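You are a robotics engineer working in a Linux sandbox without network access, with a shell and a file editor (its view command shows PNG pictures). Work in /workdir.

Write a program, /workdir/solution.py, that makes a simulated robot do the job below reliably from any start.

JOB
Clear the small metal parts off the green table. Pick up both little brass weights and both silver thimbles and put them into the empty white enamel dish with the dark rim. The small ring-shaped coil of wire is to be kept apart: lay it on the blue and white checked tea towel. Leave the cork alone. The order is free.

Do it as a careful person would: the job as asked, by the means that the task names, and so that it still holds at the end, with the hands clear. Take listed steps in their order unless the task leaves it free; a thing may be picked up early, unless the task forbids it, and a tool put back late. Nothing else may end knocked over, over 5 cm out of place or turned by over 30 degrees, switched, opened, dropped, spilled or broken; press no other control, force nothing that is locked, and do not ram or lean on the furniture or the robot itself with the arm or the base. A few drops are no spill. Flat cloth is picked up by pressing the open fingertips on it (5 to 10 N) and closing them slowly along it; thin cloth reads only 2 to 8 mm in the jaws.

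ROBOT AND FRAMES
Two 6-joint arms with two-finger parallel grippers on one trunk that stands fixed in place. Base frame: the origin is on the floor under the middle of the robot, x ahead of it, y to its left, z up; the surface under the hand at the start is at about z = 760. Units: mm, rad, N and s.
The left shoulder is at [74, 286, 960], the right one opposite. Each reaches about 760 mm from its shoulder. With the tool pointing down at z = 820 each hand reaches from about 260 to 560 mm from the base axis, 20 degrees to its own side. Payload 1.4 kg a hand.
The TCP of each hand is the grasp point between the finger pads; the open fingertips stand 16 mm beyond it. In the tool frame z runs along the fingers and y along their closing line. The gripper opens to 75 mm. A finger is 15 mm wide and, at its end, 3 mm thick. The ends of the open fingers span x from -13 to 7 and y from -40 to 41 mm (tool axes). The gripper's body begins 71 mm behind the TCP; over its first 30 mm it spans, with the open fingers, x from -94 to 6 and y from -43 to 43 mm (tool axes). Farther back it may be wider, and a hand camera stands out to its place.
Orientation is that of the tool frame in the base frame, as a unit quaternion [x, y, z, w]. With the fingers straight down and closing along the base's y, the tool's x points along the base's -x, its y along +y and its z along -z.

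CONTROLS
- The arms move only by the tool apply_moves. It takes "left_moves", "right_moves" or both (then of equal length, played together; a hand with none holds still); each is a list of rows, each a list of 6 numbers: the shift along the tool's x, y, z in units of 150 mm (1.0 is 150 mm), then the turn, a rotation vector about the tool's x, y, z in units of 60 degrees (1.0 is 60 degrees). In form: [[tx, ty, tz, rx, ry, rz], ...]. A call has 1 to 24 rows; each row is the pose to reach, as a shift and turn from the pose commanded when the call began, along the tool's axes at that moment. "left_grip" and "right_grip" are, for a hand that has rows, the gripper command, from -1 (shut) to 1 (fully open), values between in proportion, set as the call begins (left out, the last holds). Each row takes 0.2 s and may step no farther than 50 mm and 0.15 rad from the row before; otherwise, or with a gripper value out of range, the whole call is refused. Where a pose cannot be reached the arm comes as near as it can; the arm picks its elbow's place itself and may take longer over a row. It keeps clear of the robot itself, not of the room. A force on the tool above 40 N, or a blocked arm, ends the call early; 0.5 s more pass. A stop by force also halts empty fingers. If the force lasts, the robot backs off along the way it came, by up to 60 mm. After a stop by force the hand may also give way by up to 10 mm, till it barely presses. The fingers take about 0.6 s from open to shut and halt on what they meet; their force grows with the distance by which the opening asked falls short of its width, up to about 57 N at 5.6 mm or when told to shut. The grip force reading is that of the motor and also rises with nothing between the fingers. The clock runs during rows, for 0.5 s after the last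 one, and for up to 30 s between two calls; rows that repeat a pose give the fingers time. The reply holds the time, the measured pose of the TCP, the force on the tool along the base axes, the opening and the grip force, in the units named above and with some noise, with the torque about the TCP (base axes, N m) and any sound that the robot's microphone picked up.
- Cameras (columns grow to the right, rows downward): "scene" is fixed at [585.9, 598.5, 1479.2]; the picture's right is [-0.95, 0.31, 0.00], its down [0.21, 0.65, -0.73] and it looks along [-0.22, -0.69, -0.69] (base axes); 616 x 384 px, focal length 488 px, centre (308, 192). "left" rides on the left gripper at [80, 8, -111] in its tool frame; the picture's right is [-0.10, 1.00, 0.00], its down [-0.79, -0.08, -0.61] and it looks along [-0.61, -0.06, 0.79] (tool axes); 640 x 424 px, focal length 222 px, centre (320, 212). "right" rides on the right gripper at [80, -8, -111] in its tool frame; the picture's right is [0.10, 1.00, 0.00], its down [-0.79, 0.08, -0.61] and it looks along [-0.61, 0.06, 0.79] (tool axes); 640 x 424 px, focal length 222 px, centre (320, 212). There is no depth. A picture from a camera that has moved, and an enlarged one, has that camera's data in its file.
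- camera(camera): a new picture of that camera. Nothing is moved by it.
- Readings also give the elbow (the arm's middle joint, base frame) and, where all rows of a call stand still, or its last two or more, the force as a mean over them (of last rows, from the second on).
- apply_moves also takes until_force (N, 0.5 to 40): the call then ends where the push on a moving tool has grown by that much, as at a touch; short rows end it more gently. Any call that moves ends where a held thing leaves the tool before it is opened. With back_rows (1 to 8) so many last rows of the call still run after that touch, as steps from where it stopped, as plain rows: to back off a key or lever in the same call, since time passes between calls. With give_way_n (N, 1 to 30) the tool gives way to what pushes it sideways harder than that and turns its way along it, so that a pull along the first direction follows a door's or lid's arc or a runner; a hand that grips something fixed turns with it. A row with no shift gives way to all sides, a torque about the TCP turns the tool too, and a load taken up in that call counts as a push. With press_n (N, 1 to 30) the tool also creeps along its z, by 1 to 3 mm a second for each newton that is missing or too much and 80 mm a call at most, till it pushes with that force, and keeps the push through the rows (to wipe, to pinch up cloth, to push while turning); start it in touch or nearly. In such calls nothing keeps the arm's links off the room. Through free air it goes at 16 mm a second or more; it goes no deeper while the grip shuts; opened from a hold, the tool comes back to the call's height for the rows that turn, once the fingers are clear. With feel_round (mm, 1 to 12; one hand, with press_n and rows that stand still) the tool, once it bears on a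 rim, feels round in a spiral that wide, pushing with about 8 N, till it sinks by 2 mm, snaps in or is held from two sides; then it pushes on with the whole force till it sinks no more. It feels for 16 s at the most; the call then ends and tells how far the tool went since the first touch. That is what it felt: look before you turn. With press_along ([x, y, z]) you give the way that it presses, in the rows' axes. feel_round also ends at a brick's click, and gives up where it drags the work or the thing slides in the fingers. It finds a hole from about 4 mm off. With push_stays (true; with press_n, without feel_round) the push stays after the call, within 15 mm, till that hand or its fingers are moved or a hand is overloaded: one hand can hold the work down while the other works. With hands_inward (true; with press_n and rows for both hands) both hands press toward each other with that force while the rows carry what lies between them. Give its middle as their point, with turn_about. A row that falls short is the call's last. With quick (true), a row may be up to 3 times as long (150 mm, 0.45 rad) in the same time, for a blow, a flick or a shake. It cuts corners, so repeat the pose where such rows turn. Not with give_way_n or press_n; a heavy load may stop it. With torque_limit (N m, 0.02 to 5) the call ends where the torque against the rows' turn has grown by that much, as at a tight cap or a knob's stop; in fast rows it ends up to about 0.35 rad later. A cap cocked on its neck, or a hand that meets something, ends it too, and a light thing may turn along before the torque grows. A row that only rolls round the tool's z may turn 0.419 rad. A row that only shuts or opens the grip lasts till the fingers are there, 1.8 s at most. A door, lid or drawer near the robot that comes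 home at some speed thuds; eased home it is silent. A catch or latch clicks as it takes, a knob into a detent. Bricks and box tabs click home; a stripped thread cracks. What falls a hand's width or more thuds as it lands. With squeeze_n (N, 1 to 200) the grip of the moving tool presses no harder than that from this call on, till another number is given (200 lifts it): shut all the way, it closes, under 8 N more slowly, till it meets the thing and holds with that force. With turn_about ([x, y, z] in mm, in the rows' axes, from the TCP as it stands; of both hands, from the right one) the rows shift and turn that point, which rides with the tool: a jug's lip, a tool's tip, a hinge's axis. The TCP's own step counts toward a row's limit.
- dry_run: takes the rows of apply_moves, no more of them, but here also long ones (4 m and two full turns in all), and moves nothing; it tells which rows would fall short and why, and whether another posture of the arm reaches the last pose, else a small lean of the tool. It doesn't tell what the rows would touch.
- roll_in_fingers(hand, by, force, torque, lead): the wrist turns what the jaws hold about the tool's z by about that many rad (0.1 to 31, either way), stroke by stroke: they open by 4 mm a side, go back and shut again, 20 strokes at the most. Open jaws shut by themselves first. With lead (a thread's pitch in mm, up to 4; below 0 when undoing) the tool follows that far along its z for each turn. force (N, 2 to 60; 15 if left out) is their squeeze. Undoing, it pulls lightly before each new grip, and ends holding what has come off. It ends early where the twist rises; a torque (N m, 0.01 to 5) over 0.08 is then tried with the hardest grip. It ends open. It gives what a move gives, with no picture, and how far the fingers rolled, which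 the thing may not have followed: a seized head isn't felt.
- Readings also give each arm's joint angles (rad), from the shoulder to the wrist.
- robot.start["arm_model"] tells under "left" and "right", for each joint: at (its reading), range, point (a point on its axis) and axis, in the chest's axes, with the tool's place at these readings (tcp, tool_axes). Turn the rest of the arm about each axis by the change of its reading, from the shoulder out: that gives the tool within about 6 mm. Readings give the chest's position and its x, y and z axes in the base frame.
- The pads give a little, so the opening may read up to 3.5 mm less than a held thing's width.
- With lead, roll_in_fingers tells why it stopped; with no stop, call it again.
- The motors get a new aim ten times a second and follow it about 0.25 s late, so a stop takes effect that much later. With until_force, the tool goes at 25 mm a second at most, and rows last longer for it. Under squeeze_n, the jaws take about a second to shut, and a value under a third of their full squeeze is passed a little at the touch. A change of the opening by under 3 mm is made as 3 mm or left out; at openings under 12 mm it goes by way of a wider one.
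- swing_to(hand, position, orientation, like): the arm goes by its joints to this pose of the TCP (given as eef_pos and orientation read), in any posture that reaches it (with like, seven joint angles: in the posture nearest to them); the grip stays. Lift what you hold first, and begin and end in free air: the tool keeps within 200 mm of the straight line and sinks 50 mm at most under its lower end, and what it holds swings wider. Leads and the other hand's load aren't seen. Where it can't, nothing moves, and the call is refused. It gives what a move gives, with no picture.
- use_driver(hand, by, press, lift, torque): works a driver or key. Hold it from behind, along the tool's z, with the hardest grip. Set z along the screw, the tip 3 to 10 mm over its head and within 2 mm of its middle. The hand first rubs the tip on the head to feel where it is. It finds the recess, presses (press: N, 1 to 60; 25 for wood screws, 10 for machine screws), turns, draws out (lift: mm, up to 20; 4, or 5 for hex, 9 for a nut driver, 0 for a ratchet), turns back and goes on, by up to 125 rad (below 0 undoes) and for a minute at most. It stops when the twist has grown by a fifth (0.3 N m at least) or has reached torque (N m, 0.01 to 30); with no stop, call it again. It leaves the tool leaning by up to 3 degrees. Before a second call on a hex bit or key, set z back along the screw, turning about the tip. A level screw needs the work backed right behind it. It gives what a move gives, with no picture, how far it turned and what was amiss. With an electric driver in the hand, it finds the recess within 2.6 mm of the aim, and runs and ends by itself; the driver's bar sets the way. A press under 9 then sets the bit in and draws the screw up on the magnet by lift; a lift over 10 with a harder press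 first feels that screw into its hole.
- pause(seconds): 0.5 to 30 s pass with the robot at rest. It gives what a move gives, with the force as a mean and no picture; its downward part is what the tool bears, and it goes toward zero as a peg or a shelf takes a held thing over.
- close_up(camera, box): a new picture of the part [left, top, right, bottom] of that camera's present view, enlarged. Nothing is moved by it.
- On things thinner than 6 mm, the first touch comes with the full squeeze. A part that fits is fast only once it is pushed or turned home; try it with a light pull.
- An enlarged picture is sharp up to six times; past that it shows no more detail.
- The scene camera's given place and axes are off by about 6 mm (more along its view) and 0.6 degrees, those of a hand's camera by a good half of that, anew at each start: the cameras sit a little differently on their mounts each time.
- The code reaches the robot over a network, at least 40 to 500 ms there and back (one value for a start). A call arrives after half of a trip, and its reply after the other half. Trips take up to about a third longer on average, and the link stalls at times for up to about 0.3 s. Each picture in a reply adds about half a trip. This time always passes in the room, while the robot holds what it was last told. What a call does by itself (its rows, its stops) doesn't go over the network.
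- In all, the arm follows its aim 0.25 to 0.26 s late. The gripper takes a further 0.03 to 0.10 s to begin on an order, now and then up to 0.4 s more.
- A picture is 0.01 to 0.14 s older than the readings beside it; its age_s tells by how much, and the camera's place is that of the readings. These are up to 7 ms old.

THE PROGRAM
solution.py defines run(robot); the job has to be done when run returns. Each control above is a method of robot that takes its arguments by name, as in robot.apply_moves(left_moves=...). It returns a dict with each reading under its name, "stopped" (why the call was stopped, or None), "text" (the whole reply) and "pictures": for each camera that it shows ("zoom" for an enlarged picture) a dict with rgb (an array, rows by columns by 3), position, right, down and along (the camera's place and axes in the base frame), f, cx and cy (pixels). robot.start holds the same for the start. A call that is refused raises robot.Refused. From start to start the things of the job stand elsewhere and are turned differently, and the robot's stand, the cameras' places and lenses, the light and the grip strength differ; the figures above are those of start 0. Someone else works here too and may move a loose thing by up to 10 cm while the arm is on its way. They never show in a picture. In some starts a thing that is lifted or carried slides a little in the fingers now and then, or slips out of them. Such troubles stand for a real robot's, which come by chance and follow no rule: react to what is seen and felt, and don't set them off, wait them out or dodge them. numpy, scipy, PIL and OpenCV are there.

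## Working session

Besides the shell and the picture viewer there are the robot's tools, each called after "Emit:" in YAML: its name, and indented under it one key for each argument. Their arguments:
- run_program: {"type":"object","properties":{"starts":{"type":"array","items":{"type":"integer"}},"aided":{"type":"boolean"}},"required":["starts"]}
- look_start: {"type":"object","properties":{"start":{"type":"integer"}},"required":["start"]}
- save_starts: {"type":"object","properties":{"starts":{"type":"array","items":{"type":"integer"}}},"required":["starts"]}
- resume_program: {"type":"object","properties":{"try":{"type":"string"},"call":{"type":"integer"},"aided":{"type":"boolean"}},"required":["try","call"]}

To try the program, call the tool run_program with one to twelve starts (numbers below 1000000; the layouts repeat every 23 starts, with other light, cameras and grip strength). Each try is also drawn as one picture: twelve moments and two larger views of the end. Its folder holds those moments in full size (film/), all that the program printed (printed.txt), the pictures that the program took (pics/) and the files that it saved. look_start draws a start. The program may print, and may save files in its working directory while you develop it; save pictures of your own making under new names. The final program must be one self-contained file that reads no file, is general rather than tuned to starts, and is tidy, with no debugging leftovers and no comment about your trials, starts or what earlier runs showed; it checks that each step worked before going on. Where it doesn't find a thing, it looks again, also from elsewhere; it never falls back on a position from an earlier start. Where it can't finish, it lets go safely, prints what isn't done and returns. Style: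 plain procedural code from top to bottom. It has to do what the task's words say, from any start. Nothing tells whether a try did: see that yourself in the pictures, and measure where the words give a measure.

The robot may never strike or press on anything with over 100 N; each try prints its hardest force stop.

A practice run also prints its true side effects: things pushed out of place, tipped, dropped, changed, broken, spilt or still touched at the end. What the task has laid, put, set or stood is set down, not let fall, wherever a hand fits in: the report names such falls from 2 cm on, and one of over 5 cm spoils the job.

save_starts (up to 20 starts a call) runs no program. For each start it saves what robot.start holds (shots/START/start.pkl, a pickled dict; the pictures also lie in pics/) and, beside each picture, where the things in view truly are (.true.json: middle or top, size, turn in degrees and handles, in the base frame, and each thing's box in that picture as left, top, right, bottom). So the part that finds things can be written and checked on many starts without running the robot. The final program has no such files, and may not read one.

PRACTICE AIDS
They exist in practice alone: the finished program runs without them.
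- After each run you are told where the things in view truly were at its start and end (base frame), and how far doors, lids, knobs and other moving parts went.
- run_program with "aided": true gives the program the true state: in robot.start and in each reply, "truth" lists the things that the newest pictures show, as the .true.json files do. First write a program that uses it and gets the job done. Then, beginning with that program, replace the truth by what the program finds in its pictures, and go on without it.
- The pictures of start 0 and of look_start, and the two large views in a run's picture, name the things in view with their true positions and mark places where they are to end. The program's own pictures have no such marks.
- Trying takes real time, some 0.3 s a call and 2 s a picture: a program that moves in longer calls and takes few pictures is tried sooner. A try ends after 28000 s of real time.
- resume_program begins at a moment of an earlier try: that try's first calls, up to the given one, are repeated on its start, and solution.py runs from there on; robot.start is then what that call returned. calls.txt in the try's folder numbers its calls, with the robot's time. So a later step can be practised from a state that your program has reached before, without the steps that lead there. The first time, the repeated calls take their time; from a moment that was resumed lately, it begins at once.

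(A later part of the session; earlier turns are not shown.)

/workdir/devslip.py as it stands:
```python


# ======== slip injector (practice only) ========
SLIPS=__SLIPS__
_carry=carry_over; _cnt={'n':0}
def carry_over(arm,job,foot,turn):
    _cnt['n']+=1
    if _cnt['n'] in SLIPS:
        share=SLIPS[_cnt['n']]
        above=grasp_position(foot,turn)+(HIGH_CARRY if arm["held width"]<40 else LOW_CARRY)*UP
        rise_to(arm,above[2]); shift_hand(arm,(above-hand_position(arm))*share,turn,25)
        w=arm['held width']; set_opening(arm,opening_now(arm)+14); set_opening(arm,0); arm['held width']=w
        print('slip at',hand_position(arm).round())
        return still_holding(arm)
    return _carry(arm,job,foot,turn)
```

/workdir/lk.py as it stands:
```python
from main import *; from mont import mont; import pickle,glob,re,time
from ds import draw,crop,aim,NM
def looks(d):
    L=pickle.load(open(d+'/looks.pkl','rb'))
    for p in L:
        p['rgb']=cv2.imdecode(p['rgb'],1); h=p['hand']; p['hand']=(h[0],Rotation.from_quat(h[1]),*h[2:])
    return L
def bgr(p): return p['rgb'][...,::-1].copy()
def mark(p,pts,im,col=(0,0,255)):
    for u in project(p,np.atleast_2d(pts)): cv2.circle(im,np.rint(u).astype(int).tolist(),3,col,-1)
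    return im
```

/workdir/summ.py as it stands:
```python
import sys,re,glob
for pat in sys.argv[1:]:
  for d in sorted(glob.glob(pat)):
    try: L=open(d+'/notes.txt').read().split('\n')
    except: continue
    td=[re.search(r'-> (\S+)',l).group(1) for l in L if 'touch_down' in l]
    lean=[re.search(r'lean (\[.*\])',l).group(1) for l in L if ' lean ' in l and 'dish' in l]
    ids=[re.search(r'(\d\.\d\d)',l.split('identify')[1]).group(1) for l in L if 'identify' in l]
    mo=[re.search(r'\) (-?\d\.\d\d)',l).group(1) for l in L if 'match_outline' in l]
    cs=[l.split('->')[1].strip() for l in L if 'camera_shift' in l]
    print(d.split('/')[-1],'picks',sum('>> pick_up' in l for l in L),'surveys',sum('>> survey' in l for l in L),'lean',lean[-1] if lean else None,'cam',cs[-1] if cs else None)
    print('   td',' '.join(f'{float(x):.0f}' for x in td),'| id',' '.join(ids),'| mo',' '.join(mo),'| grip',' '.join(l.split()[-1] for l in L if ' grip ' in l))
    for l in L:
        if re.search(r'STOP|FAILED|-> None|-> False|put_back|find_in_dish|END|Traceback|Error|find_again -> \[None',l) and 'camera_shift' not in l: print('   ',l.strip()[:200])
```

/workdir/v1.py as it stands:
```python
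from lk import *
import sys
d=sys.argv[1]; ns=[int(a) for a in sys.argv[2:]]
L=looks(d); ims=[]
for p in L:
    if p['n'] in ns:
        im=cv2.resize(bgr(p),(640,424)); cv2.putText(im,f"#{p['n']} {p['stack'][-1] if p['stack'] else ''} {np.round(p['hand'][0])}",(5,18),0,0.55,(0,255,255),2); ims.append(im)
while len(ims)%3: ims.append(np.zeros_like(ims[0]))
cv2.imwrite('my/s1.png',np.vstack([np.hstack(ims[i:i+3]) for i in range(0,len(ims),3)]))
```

Emit:
run_program:
  starts: [59,60,61,63,64,65,67,77,73]

```text
start 59: the program ran to its end; ended at 295 s after 239 calls; force stops 0; side effects: none; picture: runs/023_start59/film.png
truly, at the start (base frame, mm): coil of wire middle [411.0, -212.0, 765.0], turned 40.0 degrees; tea towel middle [449.0, 159.0, 761.0], its own corners [[325.0, 395.0, 761.0], [276.0, -25.0, 761.0], [567.0, -68.0, 767.0], [618.0, 349.0, 761.0]], 100% lying open; thimble middle [273.0, -161.0, 770.0], turned 150.0 degrees; nut dish middle [590.0, -182.0, 781.0], turned -68.0 degrees; thimble middle [309.0, -292.0, 770.0], turned -167.0 degrees; fifty gram weight middle [334.0, -173.0, 773.0], turned 158.0 degrees; twenty gram weight middle [363.0, -314.0, 770.0], turned -103.0 degrees; coffee cup middle [525.0, -509.0, 790.0], turned -120.0 degrees; saucer middle [530.0, -500.0, 769.0], turned -103.0 degrees; coffee pot middle [678.0, -400.0, 810.0], turned -10.0 degrees; coffee cup middle [525.0, -649.0, 790.0], turned -120.0 degrees; saucer middle [530.0, -640.0, 769.0], turned -98.0 degrees
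truly, at the end (base frame, mm): coil of wire middle [367.0, 54.0, 765.0], turned 76.0 degrees; tea towel middle [448.0, 160.0, 761.0], its own corners [[325.0, 395.0, 761.0], [272.0, -20.0, 761.0], [562.0, -69.0, 761.0], [618.0, 349.0, 761.0]], 100% lying open; thimble middle [577.0, -203.0, 774.0], turned 125.0 degrees; nut dish middle [587.0, -181.0, 781.0], turned -70.0 degrees; thimble middle [571.0, -165.0, 774.0], turned -175.0 degrees; fifty gram weight middle [617.0, -195.0, 777.0], turned 142.0 degrees; twenty gram weight middle [604.0, -158.0, 774.0], turned -87.0 degrees; cork middle [730.0, -150.0, 777.0], turned -90.0 degrees; coffee pot middle [678.0, -400.0, 810.0], turned -10.0 degrees; coffee pot middle [808.0, -270.0, 816.0], turned 10.0 degrees; coffee cup middle [525.0, -509.0, 790.0], turned -120.0 degrees; saucer middle [530.0, -500.0, 769.0], turned -103.0 degrees

start 60: the program ran to its end; ended at 355 s after 262 calls; force stops 0; side effects: none; picture: runs/023_start60/film.png
truly, at the start (base frame, mm): coil of wire middle [457.0, -152.0, 765.0], turned 77.0 degrees; tea towel middle [499.0, 159.0, 761.0], its own corners [[375.0, 395.0, 761.0], [326.0, -25.0, 761.0], [617.0, -68.0, 767.0], [668.0, 349.0, 761.0]], 100% lying open; thimble middle [328.0, -261.0, 770.0], turned 51.0 degrees; nut dish middle [603.0, -164.0, 781.0], turned -100.0 degrees; thimble middle [402.0, -346.0, 770.0], turned -142.0 degrees; fifty gram weight middle [355.0, -143.0, 773.0], turned 105.0 degrees; twenty gram weight middle [466.0, -225.0, 770.0], turned 74.0 degrees; coffee cup middle [575.0, -509.0, 790.0], turned -120.0 degrees; saucer middle [580.0, -500.0, 769.0], turned -103.0 degrees
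truly, at the end (base frame, mm): coil of wire middle [420.0, 50.0, 765.0], turned 116.0 degrees; tea towel middle [498.0, 160.0, 761.0], its own corners [[375.0, 395.0, 761.0], [321.0, -19.0, 761.0], [612.0, -69.0, 761.0], [668.0, 349.0, 761.0]], 100% lying open; thimble middle [587.0, -143.0, 774.0], turned 57.0 degrees; nut dish middle [603.0, -157.0, 781.0], turned -102.0 degrees; thimble middle [616.0, -136.0, 774.0], turned -122.0 degrees; fifty gram weight middle [595.0, -177.0, 777.0], turned 86.0 degrees; twenty gram weight middle [623.0, -172.0, 774.0], turned 70.0 degrees; cork middle [780.0, -150.0, 777.0], turned -90.0 degrees; coffee pot middle [728.0, -400.0, 810.0], turned -10.0 degrees; coffee pot middle [858.0, -270.0, 816.0], turned 10.0 degrees; coffee cup middle [575.0, -509.0, 790.0], turned -120.0 degrees; saucer middle [580.0, -500.0, 769.0], turned -103.0 degrees

start 61: the program ran to its end; ended at 341 s after 240 calls; force stops 0; side effects: none; picture: runs/023_start61/film.png
truly, at the start (base frame, mm): coil of wire middle [470.0, -60.0, 765.0], turned 68.0 degrees; tea towel middle [499.0, 209.0, 761.0], its own corners [[375.0, 445.0, 761.0], [326.0, 25.0, 761.0], [617.0, -18.0, 767.0], [668.0, 399.0, 761.0]], 100% lying open; thimble middle [387.0, -39.0, 770.0], turned -51.0 degrees; nut dish middle [607.0, -183.0, 781.0], turned 96.0 degrees; thimble middle [369.0, -270.0, 770.0], turned 4.0 degrees; fifty gram weight middle [334.0, -98.0, 773.0], turned -171.0 degrees; twenty gram weight middle [324.0, -285.0, 770.0], turned 103.0 degrees
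truly, at the end (base frame, mm): coil of wire middle [433.0, 103.0, 765.0], turned 85.0 degrees; tea towel middle [498.0, 210.0, 761.0], its own corners [[375.0, 445.0, 761.0], [322.0, 32.0, 761.0], [612.0, -19.0, 761.0], [668.0, 399.0, 761.0]], 100% lying open; thimble middle [630.0, -199.0, 774.0], turned -77.0 degrees; nut dish middle [607.0, -181.0, 781.0], turned 95.0 degrees; thimble middle [599.0, -202.0, 774.0], turned 8.0 degrees; fifty gram weight middle [624.0, -158.0, 777.0], turned 166.0 degrees; twenty gram weight middle [593.0, -164.0, 774.0], turned 117.0 degrees; coffee pot middle [728.0, -350.0, 810.0], turned -10.0 degrees; cork middle [780.0, -100.0, 777.0], turned -90.0 degrees; coffee pot middle [858.0, -220.0, 816.0], turned 10.0 degrees; coffee cup middle [575.0, -459.0, 790.0], turned -120.0 degrees; saucer middle [580.0, -450.0, 769.0], turned -103.0 degrees; coffee cup middle [575.0, -599.0, 790.0], turned -120.0 degrees; saucer middle [580.0, -590.0, 769.0], turned -98.0 degrees

start 63: the program ran to its end; ended at 325 s after 230 calls; force stops 0; side effects: none; picture: runs/023_start63/film.png
truly, at the start (base frame, mm): coil of wire middle [486.0, -149.0, 765.0], turned 89.0 degrees; tea towel middle [499.0, 209.0, 761.0], its own corners [[375.0, 445.0, 761.0], [326.0, 25.0, 761.0], [617.0, -18.0, 767.0], [668.0, 399.0, 761.0]], 100% lying open; thimble middle [325.0, -229.0, 770.0], turned 167.0 degrees; nut dish middle [602.0, -203.0, 781.0], turned 179.0 degrees; thimble middle [593.0, -88.0, 770.0], turned 143.0 degrees; fifty gram weight middle [323.0, -149.0, 773.0], turned 90.0 degrees; twenty gram weight middle [389.0, -182.0, 770.0], turned -146.0 degrees; coffee cup middle [575.0, -459.0, 790.0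], turned -120.0 degrees; saucer middle [580.0, -450.0, 769.0], turned -103.0 degrees; coffee pot middle [728.0, -350.0, 810.0], turned -10.0 degrees
truly, at the end (base frame, mm): coil of wire middle [421.0, 114.0, 765.0], turned 153.0 degrees; tea towel middle [499.0, 209.0, 761.0], its own corners [[375.0, 444.0, 761.0], [326.0, 30.0, 761.0], [617.0, -20.0, 761.0], [668.0, 399.0, 761.0]], 100% lying open; thimble middle [586.0, -190.0, 774.0], turned 164.0 degrees; nut dish middle [600.0, -206.0, 781.0], turned 179.0 degrees; thimble middle [625.0, -221.0, 774.0], turned 145.0 degrees; fifty gram weight middle [591.0, -228.0, 777.0], turned 68.0 degrees; twenty gram weight middle [613.0, -184.0, 774.0], turned -152.0 degrees; coffee pot middle [728.0, -350.0, 810.0], turned -10.0 degrees; coffee cup middle [575.0, -459.0, 790.0], turned -120.0 degrees; saucer middle [580.0, -450.0, 769.0], turned -103.0 degrees; coffee pot middle [858.0, -220.0, 816.0], turned 10.0 degrees; cork middle [780.0, -100.0, 777.0], turned -90.0 degrees; coffee cup middle [575.0, -599.0, 790.0], turned -120.0 degrees; saucer middle [580.0, -590.0, 769.0], turned -98.0 degrees

start 64: the program ran to its end; ended at 279 s after 244 calls; force stops 0; side effects: none; picture: runs/023_start64/film.png
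truly, at the start (base frame, mm): coil of wire middle [438.0, -69.0, 765.0], turned 128.0 degrees; tea towel middle [499.0, 209.0, 761.0], its own corners [[375.0, 445.0, 761.0], [326.0, 25.0, 761.0], [617.0, -18.0, 767.0], [668.0, 399.0, 761.0]], 100% lying open; thimble middle [329.0, -57.0, 770.0], turned -103.0 degrees; nut dish middle [595.0, -134.0, 781.0], turned -174.0 degrees; thimble middle [417.0, -215.0, 770.0], turned -166.0 degrees; fifty gram weight middle [297.0, 5.0, 773.0], turned 150.0 degrees; twenty gram weight middle [376.0, -222.0, 770.0], turned -57.0 degrees
truly, at the end (base frame, mm): coil of wire middle [419.0, 106.0, 765.0], turned 145.0 degrees; tea towel middle [498.0, 210.0, 761.0], its own corners [[375.0, 445.0, 761.0], [323.0, 29.0, 761.0], [613.0, -19.0, 761.0], [668.0, 399.0, 761.0]], 100% lying open; thimble middle [604.0, -115.0, 774.0], turned -123.0 degrees; nut dish middle [594.0, -136.0, 781.0], turned -173.0 degrees; thimble middle [582.0, -156.0, 774.0], turned -162.0 degrees; fifty gram weight middle [616.0, -148.0, 777.0], turned 110.0 degrees; twenty gram weight middle [573.0, -123.0, 774.0], turned -64.0 degrees; coffee pot middle [728.0, -350.0, 810.0], turned -10.0 degrees; cork middle [780.0, -100.0, 777.0], turned -90.0 degrees; coffee pot middle [858.0, -220.0, 816.0], turned 10.0 degrees; coffee cup middle [575.0, -458.0, 790.0], turned -120.0 degrees; saucer middle [580.0, -450.0, 769.0], turned -103.0 degrees

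start 65: the program ran to its end; ended at 328 s after 249 calls; force stops 0; side effects: none; picture: runs/023_start65/film.png
truly, at the start (base frame, mm): coil of wire middle [433.0, -93.0, 765.0], turned 26.0 degrees; tea towel middle [499.0, 209.0, 761.0], its own corners [[375.0, 445.0, 761.0], [326.0, 25.0, 761.0], [617.0, -18.0, 767.0], [668.0, 399.0, 761.0]], 100% lying open; thimble middle [357.0, -170.0, 770.0], turned 80.0 degrees; nut dish middle [628.0, -180.0, 781.0], turned -18.0 degrees; thimble middle [483.0, -209.0, 770.0], turned 33.0 degrees; fifty gram weight middle [295.0, -94.0, 773.0], turned 152.0 degrees; twenty gram weight middle [268.0, -170.0, 770.0], turned -172.0 degrees
truly, at the end (base frame, mm): coil of wire middle [420.0, 104.0, 765.0], turned 44.0 degrees; tea towel middle [499.0, 210.0, 761.0], its own corners [[375.0, 445.0, 761.0], [325.0, 31.0, 761.0], [615.0, -20.0, 761.0], [668.0, 399.0, 761.0]], 100% lying open; thimble middle [650.0, -159.0, 774.0], turned 73.0 degrees; nut dish middle [627.0, -181.0, 781.0], turned -19.0 degrees; thimble middle [652.0, -197.0, 774.0], turned -26.0 degrees; fifty gram weight middle [624.0, -204.0, 777.0], turned 123.0 degrees; twenty gram weight middle [614.0, -166.0, 774.0], turned 166.0 degrees; coffee pot middle [728.0, -350.0, 810.0], turned -10.0 degrees; cork middle [780.0, -100.0, 777.0], turned -90.0 degrees; coffee pot middle [858.0, -220.0, 816.0], turned 10.0 degrees; coffee cup middle [575.0, -459.0, 790.0], turned -120.0 degrees; saucer middle [580.0, -450.0, 769.0], turned -103.0 degrees; coffee cup middle [575.0, -599.0, 790.0], turned -120.0 degrees; saucer middle [580.0, -590.0, 769.0], turned -98.0 degrees

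start 67: the program ran to its end; ended at 359 s after 255 calls; force stops 0; side effects: none; picture: runs/023_start67/film.png
truly, at the start (base frame, mm): coil of wire middle [421.0, -136.0, 765.0], turned -37.0 degrees; tea towel middle [499.0, 159.0, 761.0], its own corners [[375.0, 395.0, 761.0], [326.0, -25.0, 761.0], [617.0, -68.0, 767.0], [668.0, 349.0, 761.0]], 100% lying open; thimble middle [280.0, -151.0, 770.0], turned 6.0 degrees; nut dish middle [636.0, -206.0, 781.0], turned 91.0 degrees; thimble middle [394.0, -314.0, 770.0], turned 101.0 degrees; fifty gram weight middle [288.0, -93.0, 773.0], turned -58.0 degrees; twenty gram weight middle [366.0, -237.0, 770.0], turned -19.0 degrees; coffee cup middle [575.0, -509.0, 790.0], turned -120.0 degrees; saucer middle [580.0, -500.0, 769.0], turned -103.0 degrees
truly, at the end (base frame, mm): coil of wire middle [425.0, 52.0, 765.0], turned -20.0 degrees; tea towel middle [498.0, 160.0, 761.0], its own corners [[375.0, 395.0, 761.0], [321.0, -19.0, 761.0], [612.0, -69.0, 761.0], [668.0, 349.0, 761.0]], 100% lying open; thimble middle [627.0, -230.0, 774.0], turned -19.0 degrees; nut dish middle [633.0, -209.0, 781.0], turned 94.0 degrees; thimble middle [619.0, -190.0, 774.0], turned 125.0 degrees; fifty gram weight middle [656.0, -185.0, 777.0], turned -102.0 degrees; twenty gram weight middle [659.0, -223.0, 774.0], turned -21.0 degrees; coffee pot middle [728.0, -400.0, 810.0], turned -10.0 degrees; cork middle [780.0, -150.0, 777.0], turned -90.0 degrees; coffee pot middle [858.0, -270.0, 816.0], turned 10.0 degrees; coffee cup middle [575.0, -509.0, 790.0], turned -120.0 degrees; saucer middle [580.0, -500.0, 769.0], turned -103.0 degrees; coffee cup middle [575.0, -649.0, 790.0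], turned -120.0 degrees

start 77: the program ran to its end; ended at 295 s after 232 calls; force stops 0; side effects: none; picture: runs/023_start77/film.png
truly, at the start (base frame, mm): coil of wire middle [454.0, -140.0, 765.0], turned 17.0 degrees; tea towel middle [499.0, 159.0, 761.0], its own corners [[375.0, 395.0, 761.0], [326.0, -25.0, 761.0], [617.0, -68.0, 767.0], [668.0, 349.0, 761.0]], 100% lying open; thimble middle [400.0, -199.0, 770.0], turned -96.0 degrees; nut dish middle [609.0, -235.0, 781.0], turned 167.0 degrees; thimble middle [420.0, -316.0, 770.0], turned 134.0 degrees; fifty gram weight middle [294.0, -214.0, 773.0], turned -146.0 degrees; twenty gram weight middle [313.0, -147.0, 770.0], turned 159.0 degrees; coffee cup middle [575.0, -508.0, 790.0], turned -120.0 degrees; saucer middle [580.0, -500.0, 769.0], turned -103.0 degrees
truly, at the end (base frame, mm): coil of wire middle [419.0, 52.0, 765.0], turned 37.0 degrees; tea towel middle [498.0, 160.0, 761.0], its own corners [[375.0, 395.0, 761.0], [322.0, -19.0, 761.0], [612.0, -69.0, 761.0], [668.0, 349.0, 761.0]], 100% lying open; thimble middle [618.0, -216.0, 774.0], turned -98.0 degrees; nut dish middle [606.0, -239.0, 781.0], turned 169.0 degrees; thimble middle [623.0, -254.0, 774.0], turned 146.0 degrees; fifty gram weight middle [589.0, -224.0, 777.0], turned -156.0 degrees; twenty gram weight middle [595.0, -260.0, 774.0], turned 134.0 degrees; coffee pot middle [728.0, -400.0, 810.0], turned -10.0 degrees; cork middle [780.0, -150.0, 777.0], turned -90.0 degrees; coffee cup middle [575.0, -508.0, 790.0], turned -120.0 degrees; coffee pot middle [858.0, -270.0, 816.0], turned 10.0 degrees; saucer middle [580.0, -500.0, 769.0], turned -103.0 degrees; coffee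 cup middle [575.0, -648.0, 790.0], turned -120.0 degrees; saucer middle [580.0, -640.0, 769.0], turned -98.0 degrees

start 73: the program ran to its end; ended at 292 s after 234 calls; force stops 0; side effects: none; picture: runs/023_start73/film.png
truly, at the start (base frame, mm): coil of wire middle [478.0, -55.0, 765.0], turned -101.0 degrees; tea towel middle [499.0, 209.0, 761.0], its own corners [[375.0, 445.0, 761.0], [326.0, 25.0, 761.0], [617.0, -18.0, 767.0], [668.0, 399.0, 761.0]], 100% lying open; thimble middle [424.0, -261.0, 770.0], turned 44.0 degrees; nut dish middle [616.0, -133.0, 781.0], turned -17.0 degrees; thimble middle [365.0, -186.0, 770.0], turned 16.0 degrees; fifty gram weight middle [360.0, -101.0, 773.0], turned -45.0 degrees; twenty gram weight middle [486.0, -196.0, 770.0], turned 38.0 degrees; coffee cup middle [575.0, -459.0, 790.0], turned -120.0 degrees; saucer middle [580.0, -450.0, 769.0], turned -103.0 degrees; coffee pot middle [728.0, -350.0, 810.0], turned -10.0 degrees
truly, at the end (base frame, mm): coil of wire middle [431.0, 103.0, 765.0], turned -86.0 degrees; tea towel middle [499.0, 209.0, 761.0], its own corners [[375.0, 445.0, 761.0], [325.0, 28.0, 761.0], [616.0, -20.0, 761.0], [668.0, 399.0, 761.0]], 100% lying open; thimble middle [606.0, -155.0, 774.0], turned 52.0 degrees; nut dish middle [615.0, -134.0, 781.0], turned -17.0 degrees; thimble middle [595.0, -121.0, 774.0], turned 15.0 degrees; fifty gram weight middle [636.0, -108.0, 777.0], turned -62.0 degrees; twenty gram weight middle [642.0, -145.0, 774.0], turned 37.0 degrees; coffee pot middle [728.0, -350.0, 810.0], turned -10.0 degrees; cork middle [780.0, -100.0, 777.0], turned -90.0 degrees; coffee pot middle [858.0, -220.0, 816.0], turned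 10.0 degrees; coffee cup middle [575.0, -459.0, 790.0], turned -120.0 degrees; saucer middle [580.0, -450.0, 769.0], turned -103.0 degrees
```

```bash
cd /workdir && python summ.py 'runs/023*' | grep -v 'update_dish -> None' | cut -c1-200; grep -h check_towel runs/023*/notes.txt; grep -h -A1 -E 'plan_dish_place' runs/023_start6[57]/notes.txt | grep plan | head -8;  grep -h 'touch_down (6' runs/023_start6[57]/notes.txt
```

```text
023_start59 picks 5 surveys 2 lean [-0.5 -1.1  0. ] cam (9,-0,2)
   td -1 4 -1 3 -0 2 -1 2 -1 3 | id 0.83 0.90 0.72 0.60 | mo 0.79 0.63 0.59 0.58 0.70 0.71 | grip 18.7 13.6 16.3 16.5 52.7
    #141 find_again -> [None []]
    #237 find_in_dish -> [<large weight (617,-193) 0.91> <small weight (602,-156) 0.88> <thimble (575,-201) 0.68> <thimble (569,-164) 0.67>]
    #239 END clock 294.6 cpu 54 max force (13, 76, 0.95)
023_start60 picks 5 surveys 2 lean [-3.2  3.8  0. ] cam (1,-0,4)
   td -1 2 -1 2 -1 1 -1 2 0 -0 3 | id 0.86 0.75 0.87 0.62 | mo 0.83 0.43 0.83 0.60 0.71 0.72 0.74 | grip 13.3 16.4 18.5 16.6 52.7
    #29 find_again -> [None []]
    #260 find_in_dish -> [<large weight (595,-173) 0.86> <small weight (624,-168) 0.71> <thimble (614,-133) 0.59> <thimble (586,-140) 0.56>]
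    #262 END clock 354.7 cpu 52 max force (14, 54, 0.91)
023_start61 picks 5 surveys 2 lean [-0.2  0.7  0. ] cam (1,-2,5)
   td 1 3 0 3 -1 2 -1 2 0 4 | id 0.82 0.94 0.67 0.86 | mo 0.58 0.85 0.54 0.80 0.67 0.76 | grip 16.4 18.9 16.4 13.6 52.8
    #237 find_in_dish -> [<large weight (625,-157) 0.93> <small weight (594,-162) 0.90> <thimble (629,-198) 0.68> <thimble (598,-200) 0.63>]
    #240 END clock 341.3 cpu 54 max force (14, 207, 1.0)
023_start63 picks 5 surveys 2 lean [ 1.3 -0.3  0. ] cam (-2,-2,4)
   td -1 1 -1 2 -1 1 -1 2 -1 2 | id 0.81 0.89 0.92 0.65 | mo 0.55 0.84 0.83 0.62 0.60 0.73 | grip 16.0 13.6 18.8 16.4 52.4
    #229 find_in_dish -> [<large weight (592,-226) 0.94> <small weight (612,-181) 0.85> <thimble (624,-217) 0.69> <thimble (583,-190) 0.57>]
    #230 END clock 325.2 cpu 54 max force (15, 25, 0.97)
023_start64 picks 5 surveys 2 lean [1.8 2.6 0. ] cam (-1,-1,3)
   td 2 4 1 0 -1 0 -0 3 1 5 | id 0.93 0.72 0.66 0.90 | mo 0.78 0.59 0.57 0.84 0.68 0.75 | grip 18.8 16.7 16.7 13.4 52.6
    #147 find_again -> [None []]
    #244 find_in_dish -> [<small weight (570,-118) 0.89> <large weight (614,-140) 0.89> <thimble (600,-109) 0.67> <thimble (581,-150) 0.64>]
    #244 END clock 278.6 cpu 51 max force (15, 216, 0.88)
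023_start65 picks 5 surveys 2 lean [-0.7 -0.2  0. ] cam (-2,3,2)
   td -1 1 -1 1 0 6 -1 2 -0 3 | id 0.81 0.76 0.91 0.89 | mo 0.55 0.61 0.85 0.84 0.65 0.73 | grip 16.2 16.2 18.7 13.7 52.8
    #30 find_again -> [None []]
    #247 find_in_dish -> [<large weight (623,-202) 0.94> <small weight (613,-164) 0.90> <thimble (647,-158) 0.73> <thimble (650,-196) 0.60>]
    #249 END clock 328.1 cpu 49 max force (15, 176, 0.93)
023_start67 picks 5 surveys 3 lean [-2.5  3.   0. ] cam (0,3,2)
   td -1 2 -0 2 -1 1 -1 3 -1 2 | id 0.87 0.79 0.68 0.63 | mo 0.86 0.83 0.69 0.72 0.76 0.48 | grip 13.7 18.7 16.4 52.7 16.4
    #23 find_again -> [None []]
    #197 find_in_dish -> [<large weight (658,-184) 0.93> <small weight (660,-221) 0.83> <thimble (625,-227) 0.72>]
    #253 find_in_dish -> [<large weight (654,-183) 0.91> <small weight (659,-220) 0.81> <thimble (625,-228) 0.68> <thimble (617,-188) 0.66>]
    #255 END clock 358.6 cpu 72 max force (16, 221, 0.93)
023_start73 picks 5 surveys 2 lean [-1.8  2.4  0. ] cam (-1,-2,6)
   td -2 1 -1 2 -2 1 -1 2 -1 3 | id 0.86 0.76 0.74 0.68 | mo 0.85 0.85 0.56 0.57 0.66 0.75 | grip 13.4 18.8 16.6 16.6 52.4
    #231 find_in_dish -> [<large weight (636,-104) 0.93> <small weight (641,-141) 0.86> <thimble (594,-117) 0.68> <thimble (605,-151) 0.68>]
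    #234 END clock 291.7 cpu 51 max force (15, 202, 1.01)
023_start77 picks 5 surveys 2 lean [2.1 3.  0. ] cam (3,5,4)
   td -1 1 -1 1 0 1 -1 1 -1 4 | id 0.75 0.64 0.87 0.91 | mo 0.47 0.54 0.84 0.80 0.63 0.71 | grip 16.3 16.3 13.3 18.9 52.5
    #232 find_in_dish -> [<large weight (587,-219) 0.92> <small weight (594,-255) 0.86> <thimble (620,-249) 0.60> <thimble (615,-211) 0.52>]
    #232 END clock 294.6 cpu 49 max force (14, 95, 1.05)
 #206 check_towel -> [(366,49,760) 84.09]
 #231 check_towel -> [(415,60,760) 85.00]
 #209 check_towel -> [(426,102,760) 85.00]
 #201 check_towel -> [(414,101,760) 76.79]
 #214 check_towel -> [(415,114,760) 84.88]
 #218 check_towel -> [(416,99,760) 84.48]
 #167 check_towel -> [(417,56,760) 85.00]
 #204 check_towel -> [(418,107,760) 85.00]
 #203 check_towel -> [(413,62,760) 85.00]
 #54 plan_dish_place -> [(642,-194,760) Y10T33]
 #94 plan_dish_place -> [(636,-162,762) Y13T33]
 #134 plan_dish_place -> [(615,-204,763) Y10T27]
 #174 plan_dish_place -> [(607,-168,762) Y14T27]
 #45 plan_dish_place -> [(646,-219,763) Y8T30]
 #85 plan_dish_place -> [(645,-188,763) Y11T30]
 #125 plan_dish_place -> [(623,-229,763) Y7T25]
 #218 plan_dish_place -> [(615,-190,762) Y11T24]
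 #67 touch_down (640,-200,779) -> 0.68 off [ 6.  -0.2] 0,-1,19 -1,-1,12 1,-1,8 6,-0,0 6,-0,0
 #107 touch_down (632,-162,779) -> 1.08 off [8.9 1.1] -2,-0,13 -0,0,9 0,-1,3 8,1,0 9,1,1
 #147 touch_down (611,-206,780) -> 5.72 off [ 6.  -0.9] -0,-1,17 2,-1,12 -0,-2,6 5,-1,5 6,-1,5
 #188 touch_down (604,-169,779) -> 2.45 off [3.  0.2] 1,-1,13 1,-0,9 -0,1,4 3,1,2 3,0,2
 #58 touch_down (647,-226,779) -> 2.09 off [4.  0.9] 0,1,25 1,1,21 0,0,15 4,1,9 4,1,9
 #98 touch_down (642,-188,779) -> 1.85 off [7.2 1.1] -2,-1,22 -1,-1,18 1,-0,16 7,1,9 7,1,9
 #138 touch_down (620,-232,779) -> 1.46 off [1.  0.1] -0,0,23 1,-0,20 0,0,14 1,-0,7 1,0,7
 #231 touch_down (613,-190,779) -> 1.50 off [1.7 1.4] 1,1,24 0,1,18 1,1,14 2,1,7 2,1,7
```

View /workdir/runs/023_start63/film.png

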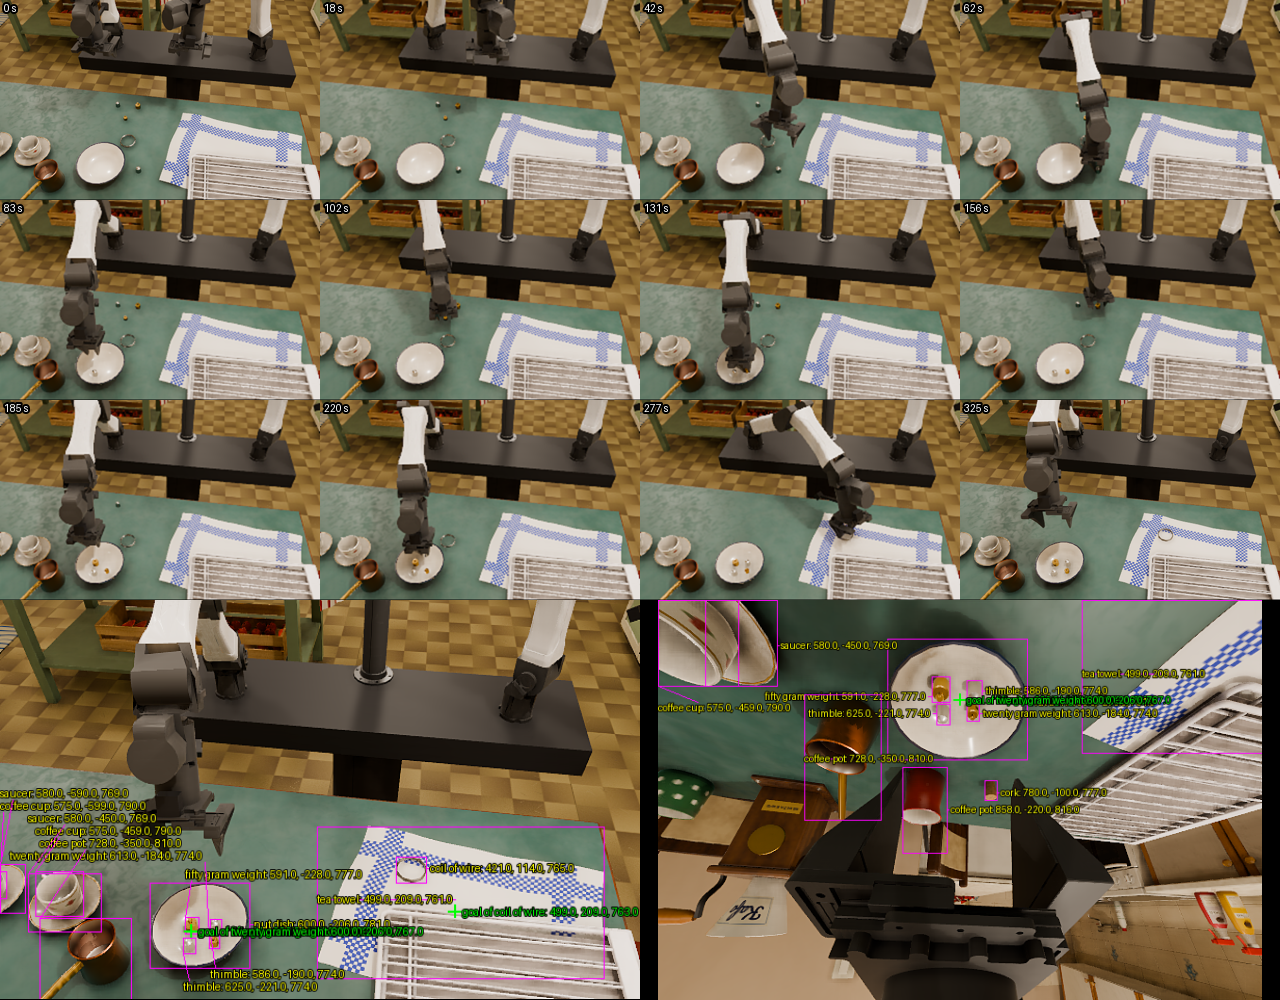

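```bash
cd /workdir && grep -E 'survey ->|>> pick_up|find_again -> \[None|pick_up -> None' runs/023_start67/notes.txt | cut -c1-330; python v1.py runs/023_start67 $(python - <<'E'
from lk import *
print(*[p['n'] for p in looks('runs/023_start67') if p['stack'][-1]=='survey' and p['n']<20 and p['f']<500])
E
)
```

```text
#16 survey -> [<large weight (281,-84) 1.04> <small weight (362,-236) 0.93> <thimble (272,-141) 0.82> <thimble (383,-304) 0.81> <coil (411,-131) 0.77> <small weight (807,-443) 0.49 ax[ 1.  -0.3  0. ]> <thimble (326,-8) 0.47 ax[0. 1. 0.]>]
#16 >> pick_up   <thimble (383,-304) 0.81>
 #23 find_again -> [None []]
#64 >> pick_up   <large weight (281,-84) 1.04>
#104 >> pick_up   <thimble (272,-141) 0.82>
#144 >> pick_up   <coil (411,-131) 0.77>
#193 survey -> [<coil (424,48) 0.75> <thimble (435,-355) 0.73> <large weight (776,-148) 0.59>]
#197 >> pick_up   <thimble (435,-355) 0.73>
#250 survey -> [<cork (774,-147) 0.82> <coil (424,48) 0.76> <small weight (810,-444) 0.49 ax[ 1.  -0.3  0. ]> <thimble (323,-3) 0.45 ax[0. 1. 0.]>]
```

View /workdir/my/s1.png

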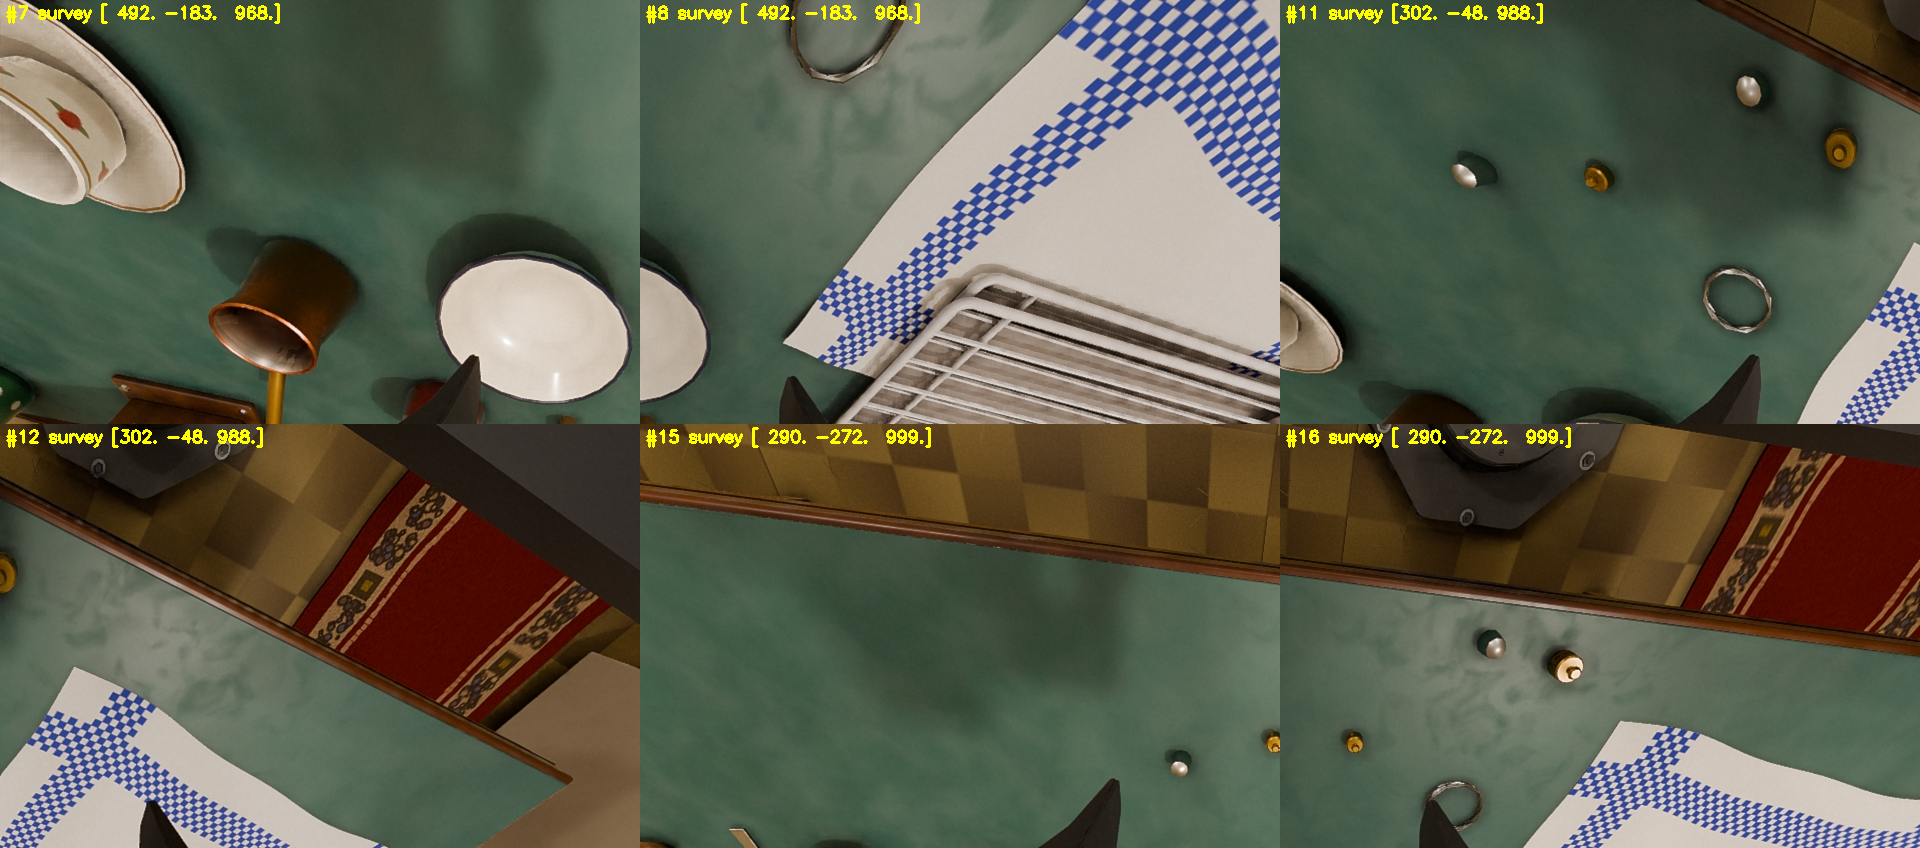

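```bash
cd /workdir && mk(){ (cat main.py; sed "s/__SLIPS__/$1/" devslip.py; cat devtail.py) > solution.py; }; mk "{1:0.5,4:1.0,7:0.95}"; python -c "import solution"
```

```text
(no output)
```

Emit:
run_program:
  starts: [22,47,59,61]
  aided: true

```text
start 22: the program ran to its end; ended at 433 s after 376 calls; force stops 0; side effects: coil of wire was let fall 4 cm into its place; picture: runs/024_start22/film.png
truly, at the start (base frame, mm): coil of wire middle [501.0, -86.0, 765.0], turned 9.0 degrees; tea towel middle [499.0, 209.0, 761.0], its own corners [[375.0, 445.0, 761.0], [326.0, 25.0, 761.0], [617.0, -18.0, 767.0], [668.0, 399.0, 761.0]], 100% lying open; thimble middle [359.0, -183.0, 770.0], turned 172.0 degrees; nut dish middle [642.0, -112.0, 781.0], turned 76.0 degrees; thimble middle [439.0, -253.0, 770.0], turned -11.0 degrees; fifty gram weight middle [347.0, -70.0, 773.0], turned -138.0 degrees; twenty gram weight middle [405.0, -141.0, 770.0], turned -85.0 degrees
truly, at the end (base frame, mm): coil of wire middle [431.0, 104.0, 765.0], turned 20.0 degrees; tea towel middle [501.0, 209.0, 761.0], its own corners [[374.0, 439.0, 761.0], [327.0, 35.0, 761.0], [611.0, -15.0, 761.0], [668.0, 399.0, 761.0]], 100% lying open; thimble middle [642.0, -136.0, 774.0], turned 140.0 degrees; nut dish middle [638.0, -114.0, 781.0], turned 76.0 degrees; thimble middle [658.0, -86.0, 774.0], turned 9.0 degrees; fifty gram weight middle [646.0, -107.0, 777.0], turned 173.0 degrees; twenty gram weight middle [671.0, -123.0, 771.0], turned -68.0 degrees; coffee pot middle [728.0, -350.0, 810.0], turned -10.0 degrees; cork middle [780.0, -100.0, 777.0], turned -90.0 degrees; coffee pot middle [858.0, -220.0, 816.0], turned 10.0 degrees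; coffee cup middle [575.0, -459.0, 790.0], turned -120.0 degrees; saucer middle [580.0, -450.0, 769.0], turned -103.0 degrees
slip at [ 528. -141.  861.]
slip at [ 634. -116.  854.]
slip at [443.  68. 824.]

start 47: the program ran to its end; ended at 430 s after 338 calls; force stops 0; side effects: none; picture: runs/024_start47/film.png
truly, at the start (base frame, mm): coil of wire middle [362.0, -89.0, 765.0], turned 80.0 degrees; tea towel middle [449.0, 209.0, 761.0], its own corners [[325.0, 445.0, 761.0], [276.0, 25.0, 761.0], [567.0, -18.0, 767.0], [618.0, 399.0, 761.0]], 100% lying open; thimble middle [270.0, -276.0, 770.0], turned 39.0 degrees; nut dish middle [580.0, -171.0, 781.0], turned -5.0 degrees; thimble middle [388.0, -261.0, 770.0], turned -46.0 degrees; fifty gram weight middle [299.0, -72.0, 773.0], turned -95.0 degrees; twenty gram weight middle [349.0, -212.0, 770.0], turned 134.0 degrees; coffee cup middle [525.0, -459.0, 790.0], turned -120.0 degrees; saucer middle [530.0, -450.0, 769.0], turned -103.0 degrees; coffee pot middle [678.0, -350.0, 810.0], turned -10.0 degrees
truly, at the end (base frame, mm): coil of wire middle [371.0, 98.0, 765.0], turned 95.0 degrees; tea towel middle [451.0, 208.0, 761.0], its own corners [[324.0, 439.0, 761.0], [277.0, 28.0, 761.0], [564.0, -17.0, 761.0], [618.0, 399.0, 761.0]], 100% lying open; thimble middle [560.0, -152.0, 774.0], turned 18.0 degrees; nut dish middle [577.0, -168.0, 781.0], turned -6.0 degrees; thimble middle [589.0, -144.0, 774.0], turned -36.0 degrees; fifty gram weight middle [600.0, -183.0, 777.0], turned -160.0 degrees; twenty gram weight middle [565.0, -191.0, 774.0], turned 148.0 degrees; coffee pot middle [678.0, -350.0, 810.0], turned -10.0 degrees; cork middle [730.0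, -100.0, 777.0], turned -90.0 degrees; coffee pot middle [808.0, -220.0, 816.0], turned 10.0 degrees; coffee cup middle [525.0, -459.0, 790.0], turned -120.0 degrees; saucer middle [530.0, -450.0, 769.0], turned -103.0 degrees; coffee cup middle [525.0, -599.0, 790.0], turned -120.0 degrees; saucer middle [530.0, -590.0, 769.0], turned -98.0 degrees
slip at [ 409. -157.  844.]
slip at [ 566. -184.  848.]
slip at [370.  86. 820.]

start 59: the program ran to its end; ended at 480 s after 383 calls; force stops 0; side effects: none; picture: runs/024_start59/film.png
truly, at the start (base frame, mm): coil of wire middle [411.0, -212.0, 765.0], turned 40.0 degrees; tea towel middle [449.0, 159.0, 761.0], its own corners [[325.0, 395.0, 761.0], [276.0, -25.0, 761.0], [567.0, -68.0, 767.0], [618.0, 349.0, 761.0]], 100% lying open; thimble middle [273.0, -161.0, 770.0], turned 150.0 degrees; nut dish middle [590.0, -182.0, 781.0], turned -68.0 degrees; thimble middle [309.0, -292.0, 770.0], turned -167.0 degrees; fifty gram weight middle [334.0, -173.0, 773.0], turned 158.0 degrees; twenty gram weight middle [363.0, -314.0, 770.0], turned -103.0 degrees; coffee cup middle [525.0, -509.0, 790.0], turned -120.0 degrees; saucer middle [530.0, -500.0, 769.0], turned -103.0 degrees; coffee pot middle [678.0, -400.0, 810.0], turned -10.0 degrees; coffee cup middle [525.0, -649.0, 790.0], turned -120.0 degrees; saucer middle [530.0, -640.0, 769.0], turned -98.0 degrees
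truly, at the end (base frame, mm): coil of wire middle [368.0, 52.0, 765.0], turned 69.0 degrees; tea towel middle [448.0, 160.0, 761.0], its own corners [[325.0, 395.0, 761.0], [272.0, -21.0, 761.0], [562.0, -69.0, 761.0], [618.0, 349.0, 761.0]], 100% lying open; thimble middle [582.0, -205.0, 774.0], turned 123.0 degrees; nut dish middle [588.0, -184.0, 781.0], turned -72.0 degrees; thimble middle [607.0, -184.0, 772.0], turned -159.0 degrees; fifty gram weight middle [613.0, -204.0, 774.0], turned 96.0 degrees; twenty gram weight middle [603.0, -161.0, 774.0], turned -74.0 degrees; cork middle [730.0, -150.0, 777.0], turned -90.0 degrees; coffee pot middle [678.0, -400.0, 810.0], turned -10.0 degrees; coffee pot middle [808.0, -270.0, 816.0], turned 10.0 degrees; coffee cup middle [525.0, -509.0, 790.0], turned -120.0 degrees; saucer middle [530.0, -500.0, 769.0], turned -103.0 degrees
slip at [ 463. -187.  854.]
slip at [ 598. -168.  853.]
slip at [ 554. -178.  851.]

start 61: the program ran to its end; ended at 509 s after 362 calls; force stops 0; side effects: none; picture: runs/024_start61/film.png
truly, at the start (base frame, mm): coil of wire middle [470.0, -60.0, 765.0], turned 68.0 degrees; tea towel middle [499.0, 209.0, 761.0], its own corners [[375.0, 445.0, 761.0], [326.0, 25.0, 761.0], [617.0, -18.0, 767.0], [668.0, 399.0, 761.0]], 100% lying open; thimble middle [387.0, -39.0, 770.0], turned -51.0 degrees; nut dish middle [607.0, -183.0, 781.0], turned 96.0 degrees; thimble middle [369.0, -270.0, 770.0], turned 4.0 degrees; fifty gram weight middle [334.0, -98.0, 773.0], turned -171.0 degrees; twenty gram weight middle [324.0, -285.0, 770.0], turned 103.0 degrees
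truly, at the end (base frame, mm): coil of wire middle [429.0, 102.0, 765.0], turned 65.0 degrees; tea towel middle [500.0, 210.0, 761.0], its own corners [[374.0, 442.0, 761.0], [326.0, 34.0, 761.0], [612.0, -16.0, 761.0], [668.0, 399.0, 761.0]], 100% lying open; thimble middle [631.0, -196.0, 774.0], turned -21.0 degrees; nut dish middle [603.0, -187.0, 781.0], turned 94.0 degrees; thimble middle [595.0, -207.0, 772.0], turned 108.0 degrees; fifty gram weight middle [620.0, -165.0, 777.0], turned 165.0 degrees; twenty gram weight middle [588.0, -169.0, 774.0], turned 114.0 degrees; coffee pot middle [728.0, -350.0, 810.0], turned -10.0 degrees; cork middle [780.0, -100.0, 777.0], turned -90.0 degrees; coffee cup middle [575.0, -459.0, 790.0], turned -120.0 degrees; coffee pot middle [858.0, -220.0, 816.0], turned 10.0 degrees; saucer middle [580.0, -450.0, 769.0], turned -103.0 degrees; coffee cup middle [575.0, -599.0, 790.0], turned -120.0 degrees; saucer middle [580.0, -590.0, 769.0], turned -98.0 degrees
slip at [ 500. -118.  852.]
slip at [ 595. -206.  851.]
slip at [425.  77. 823.]
```

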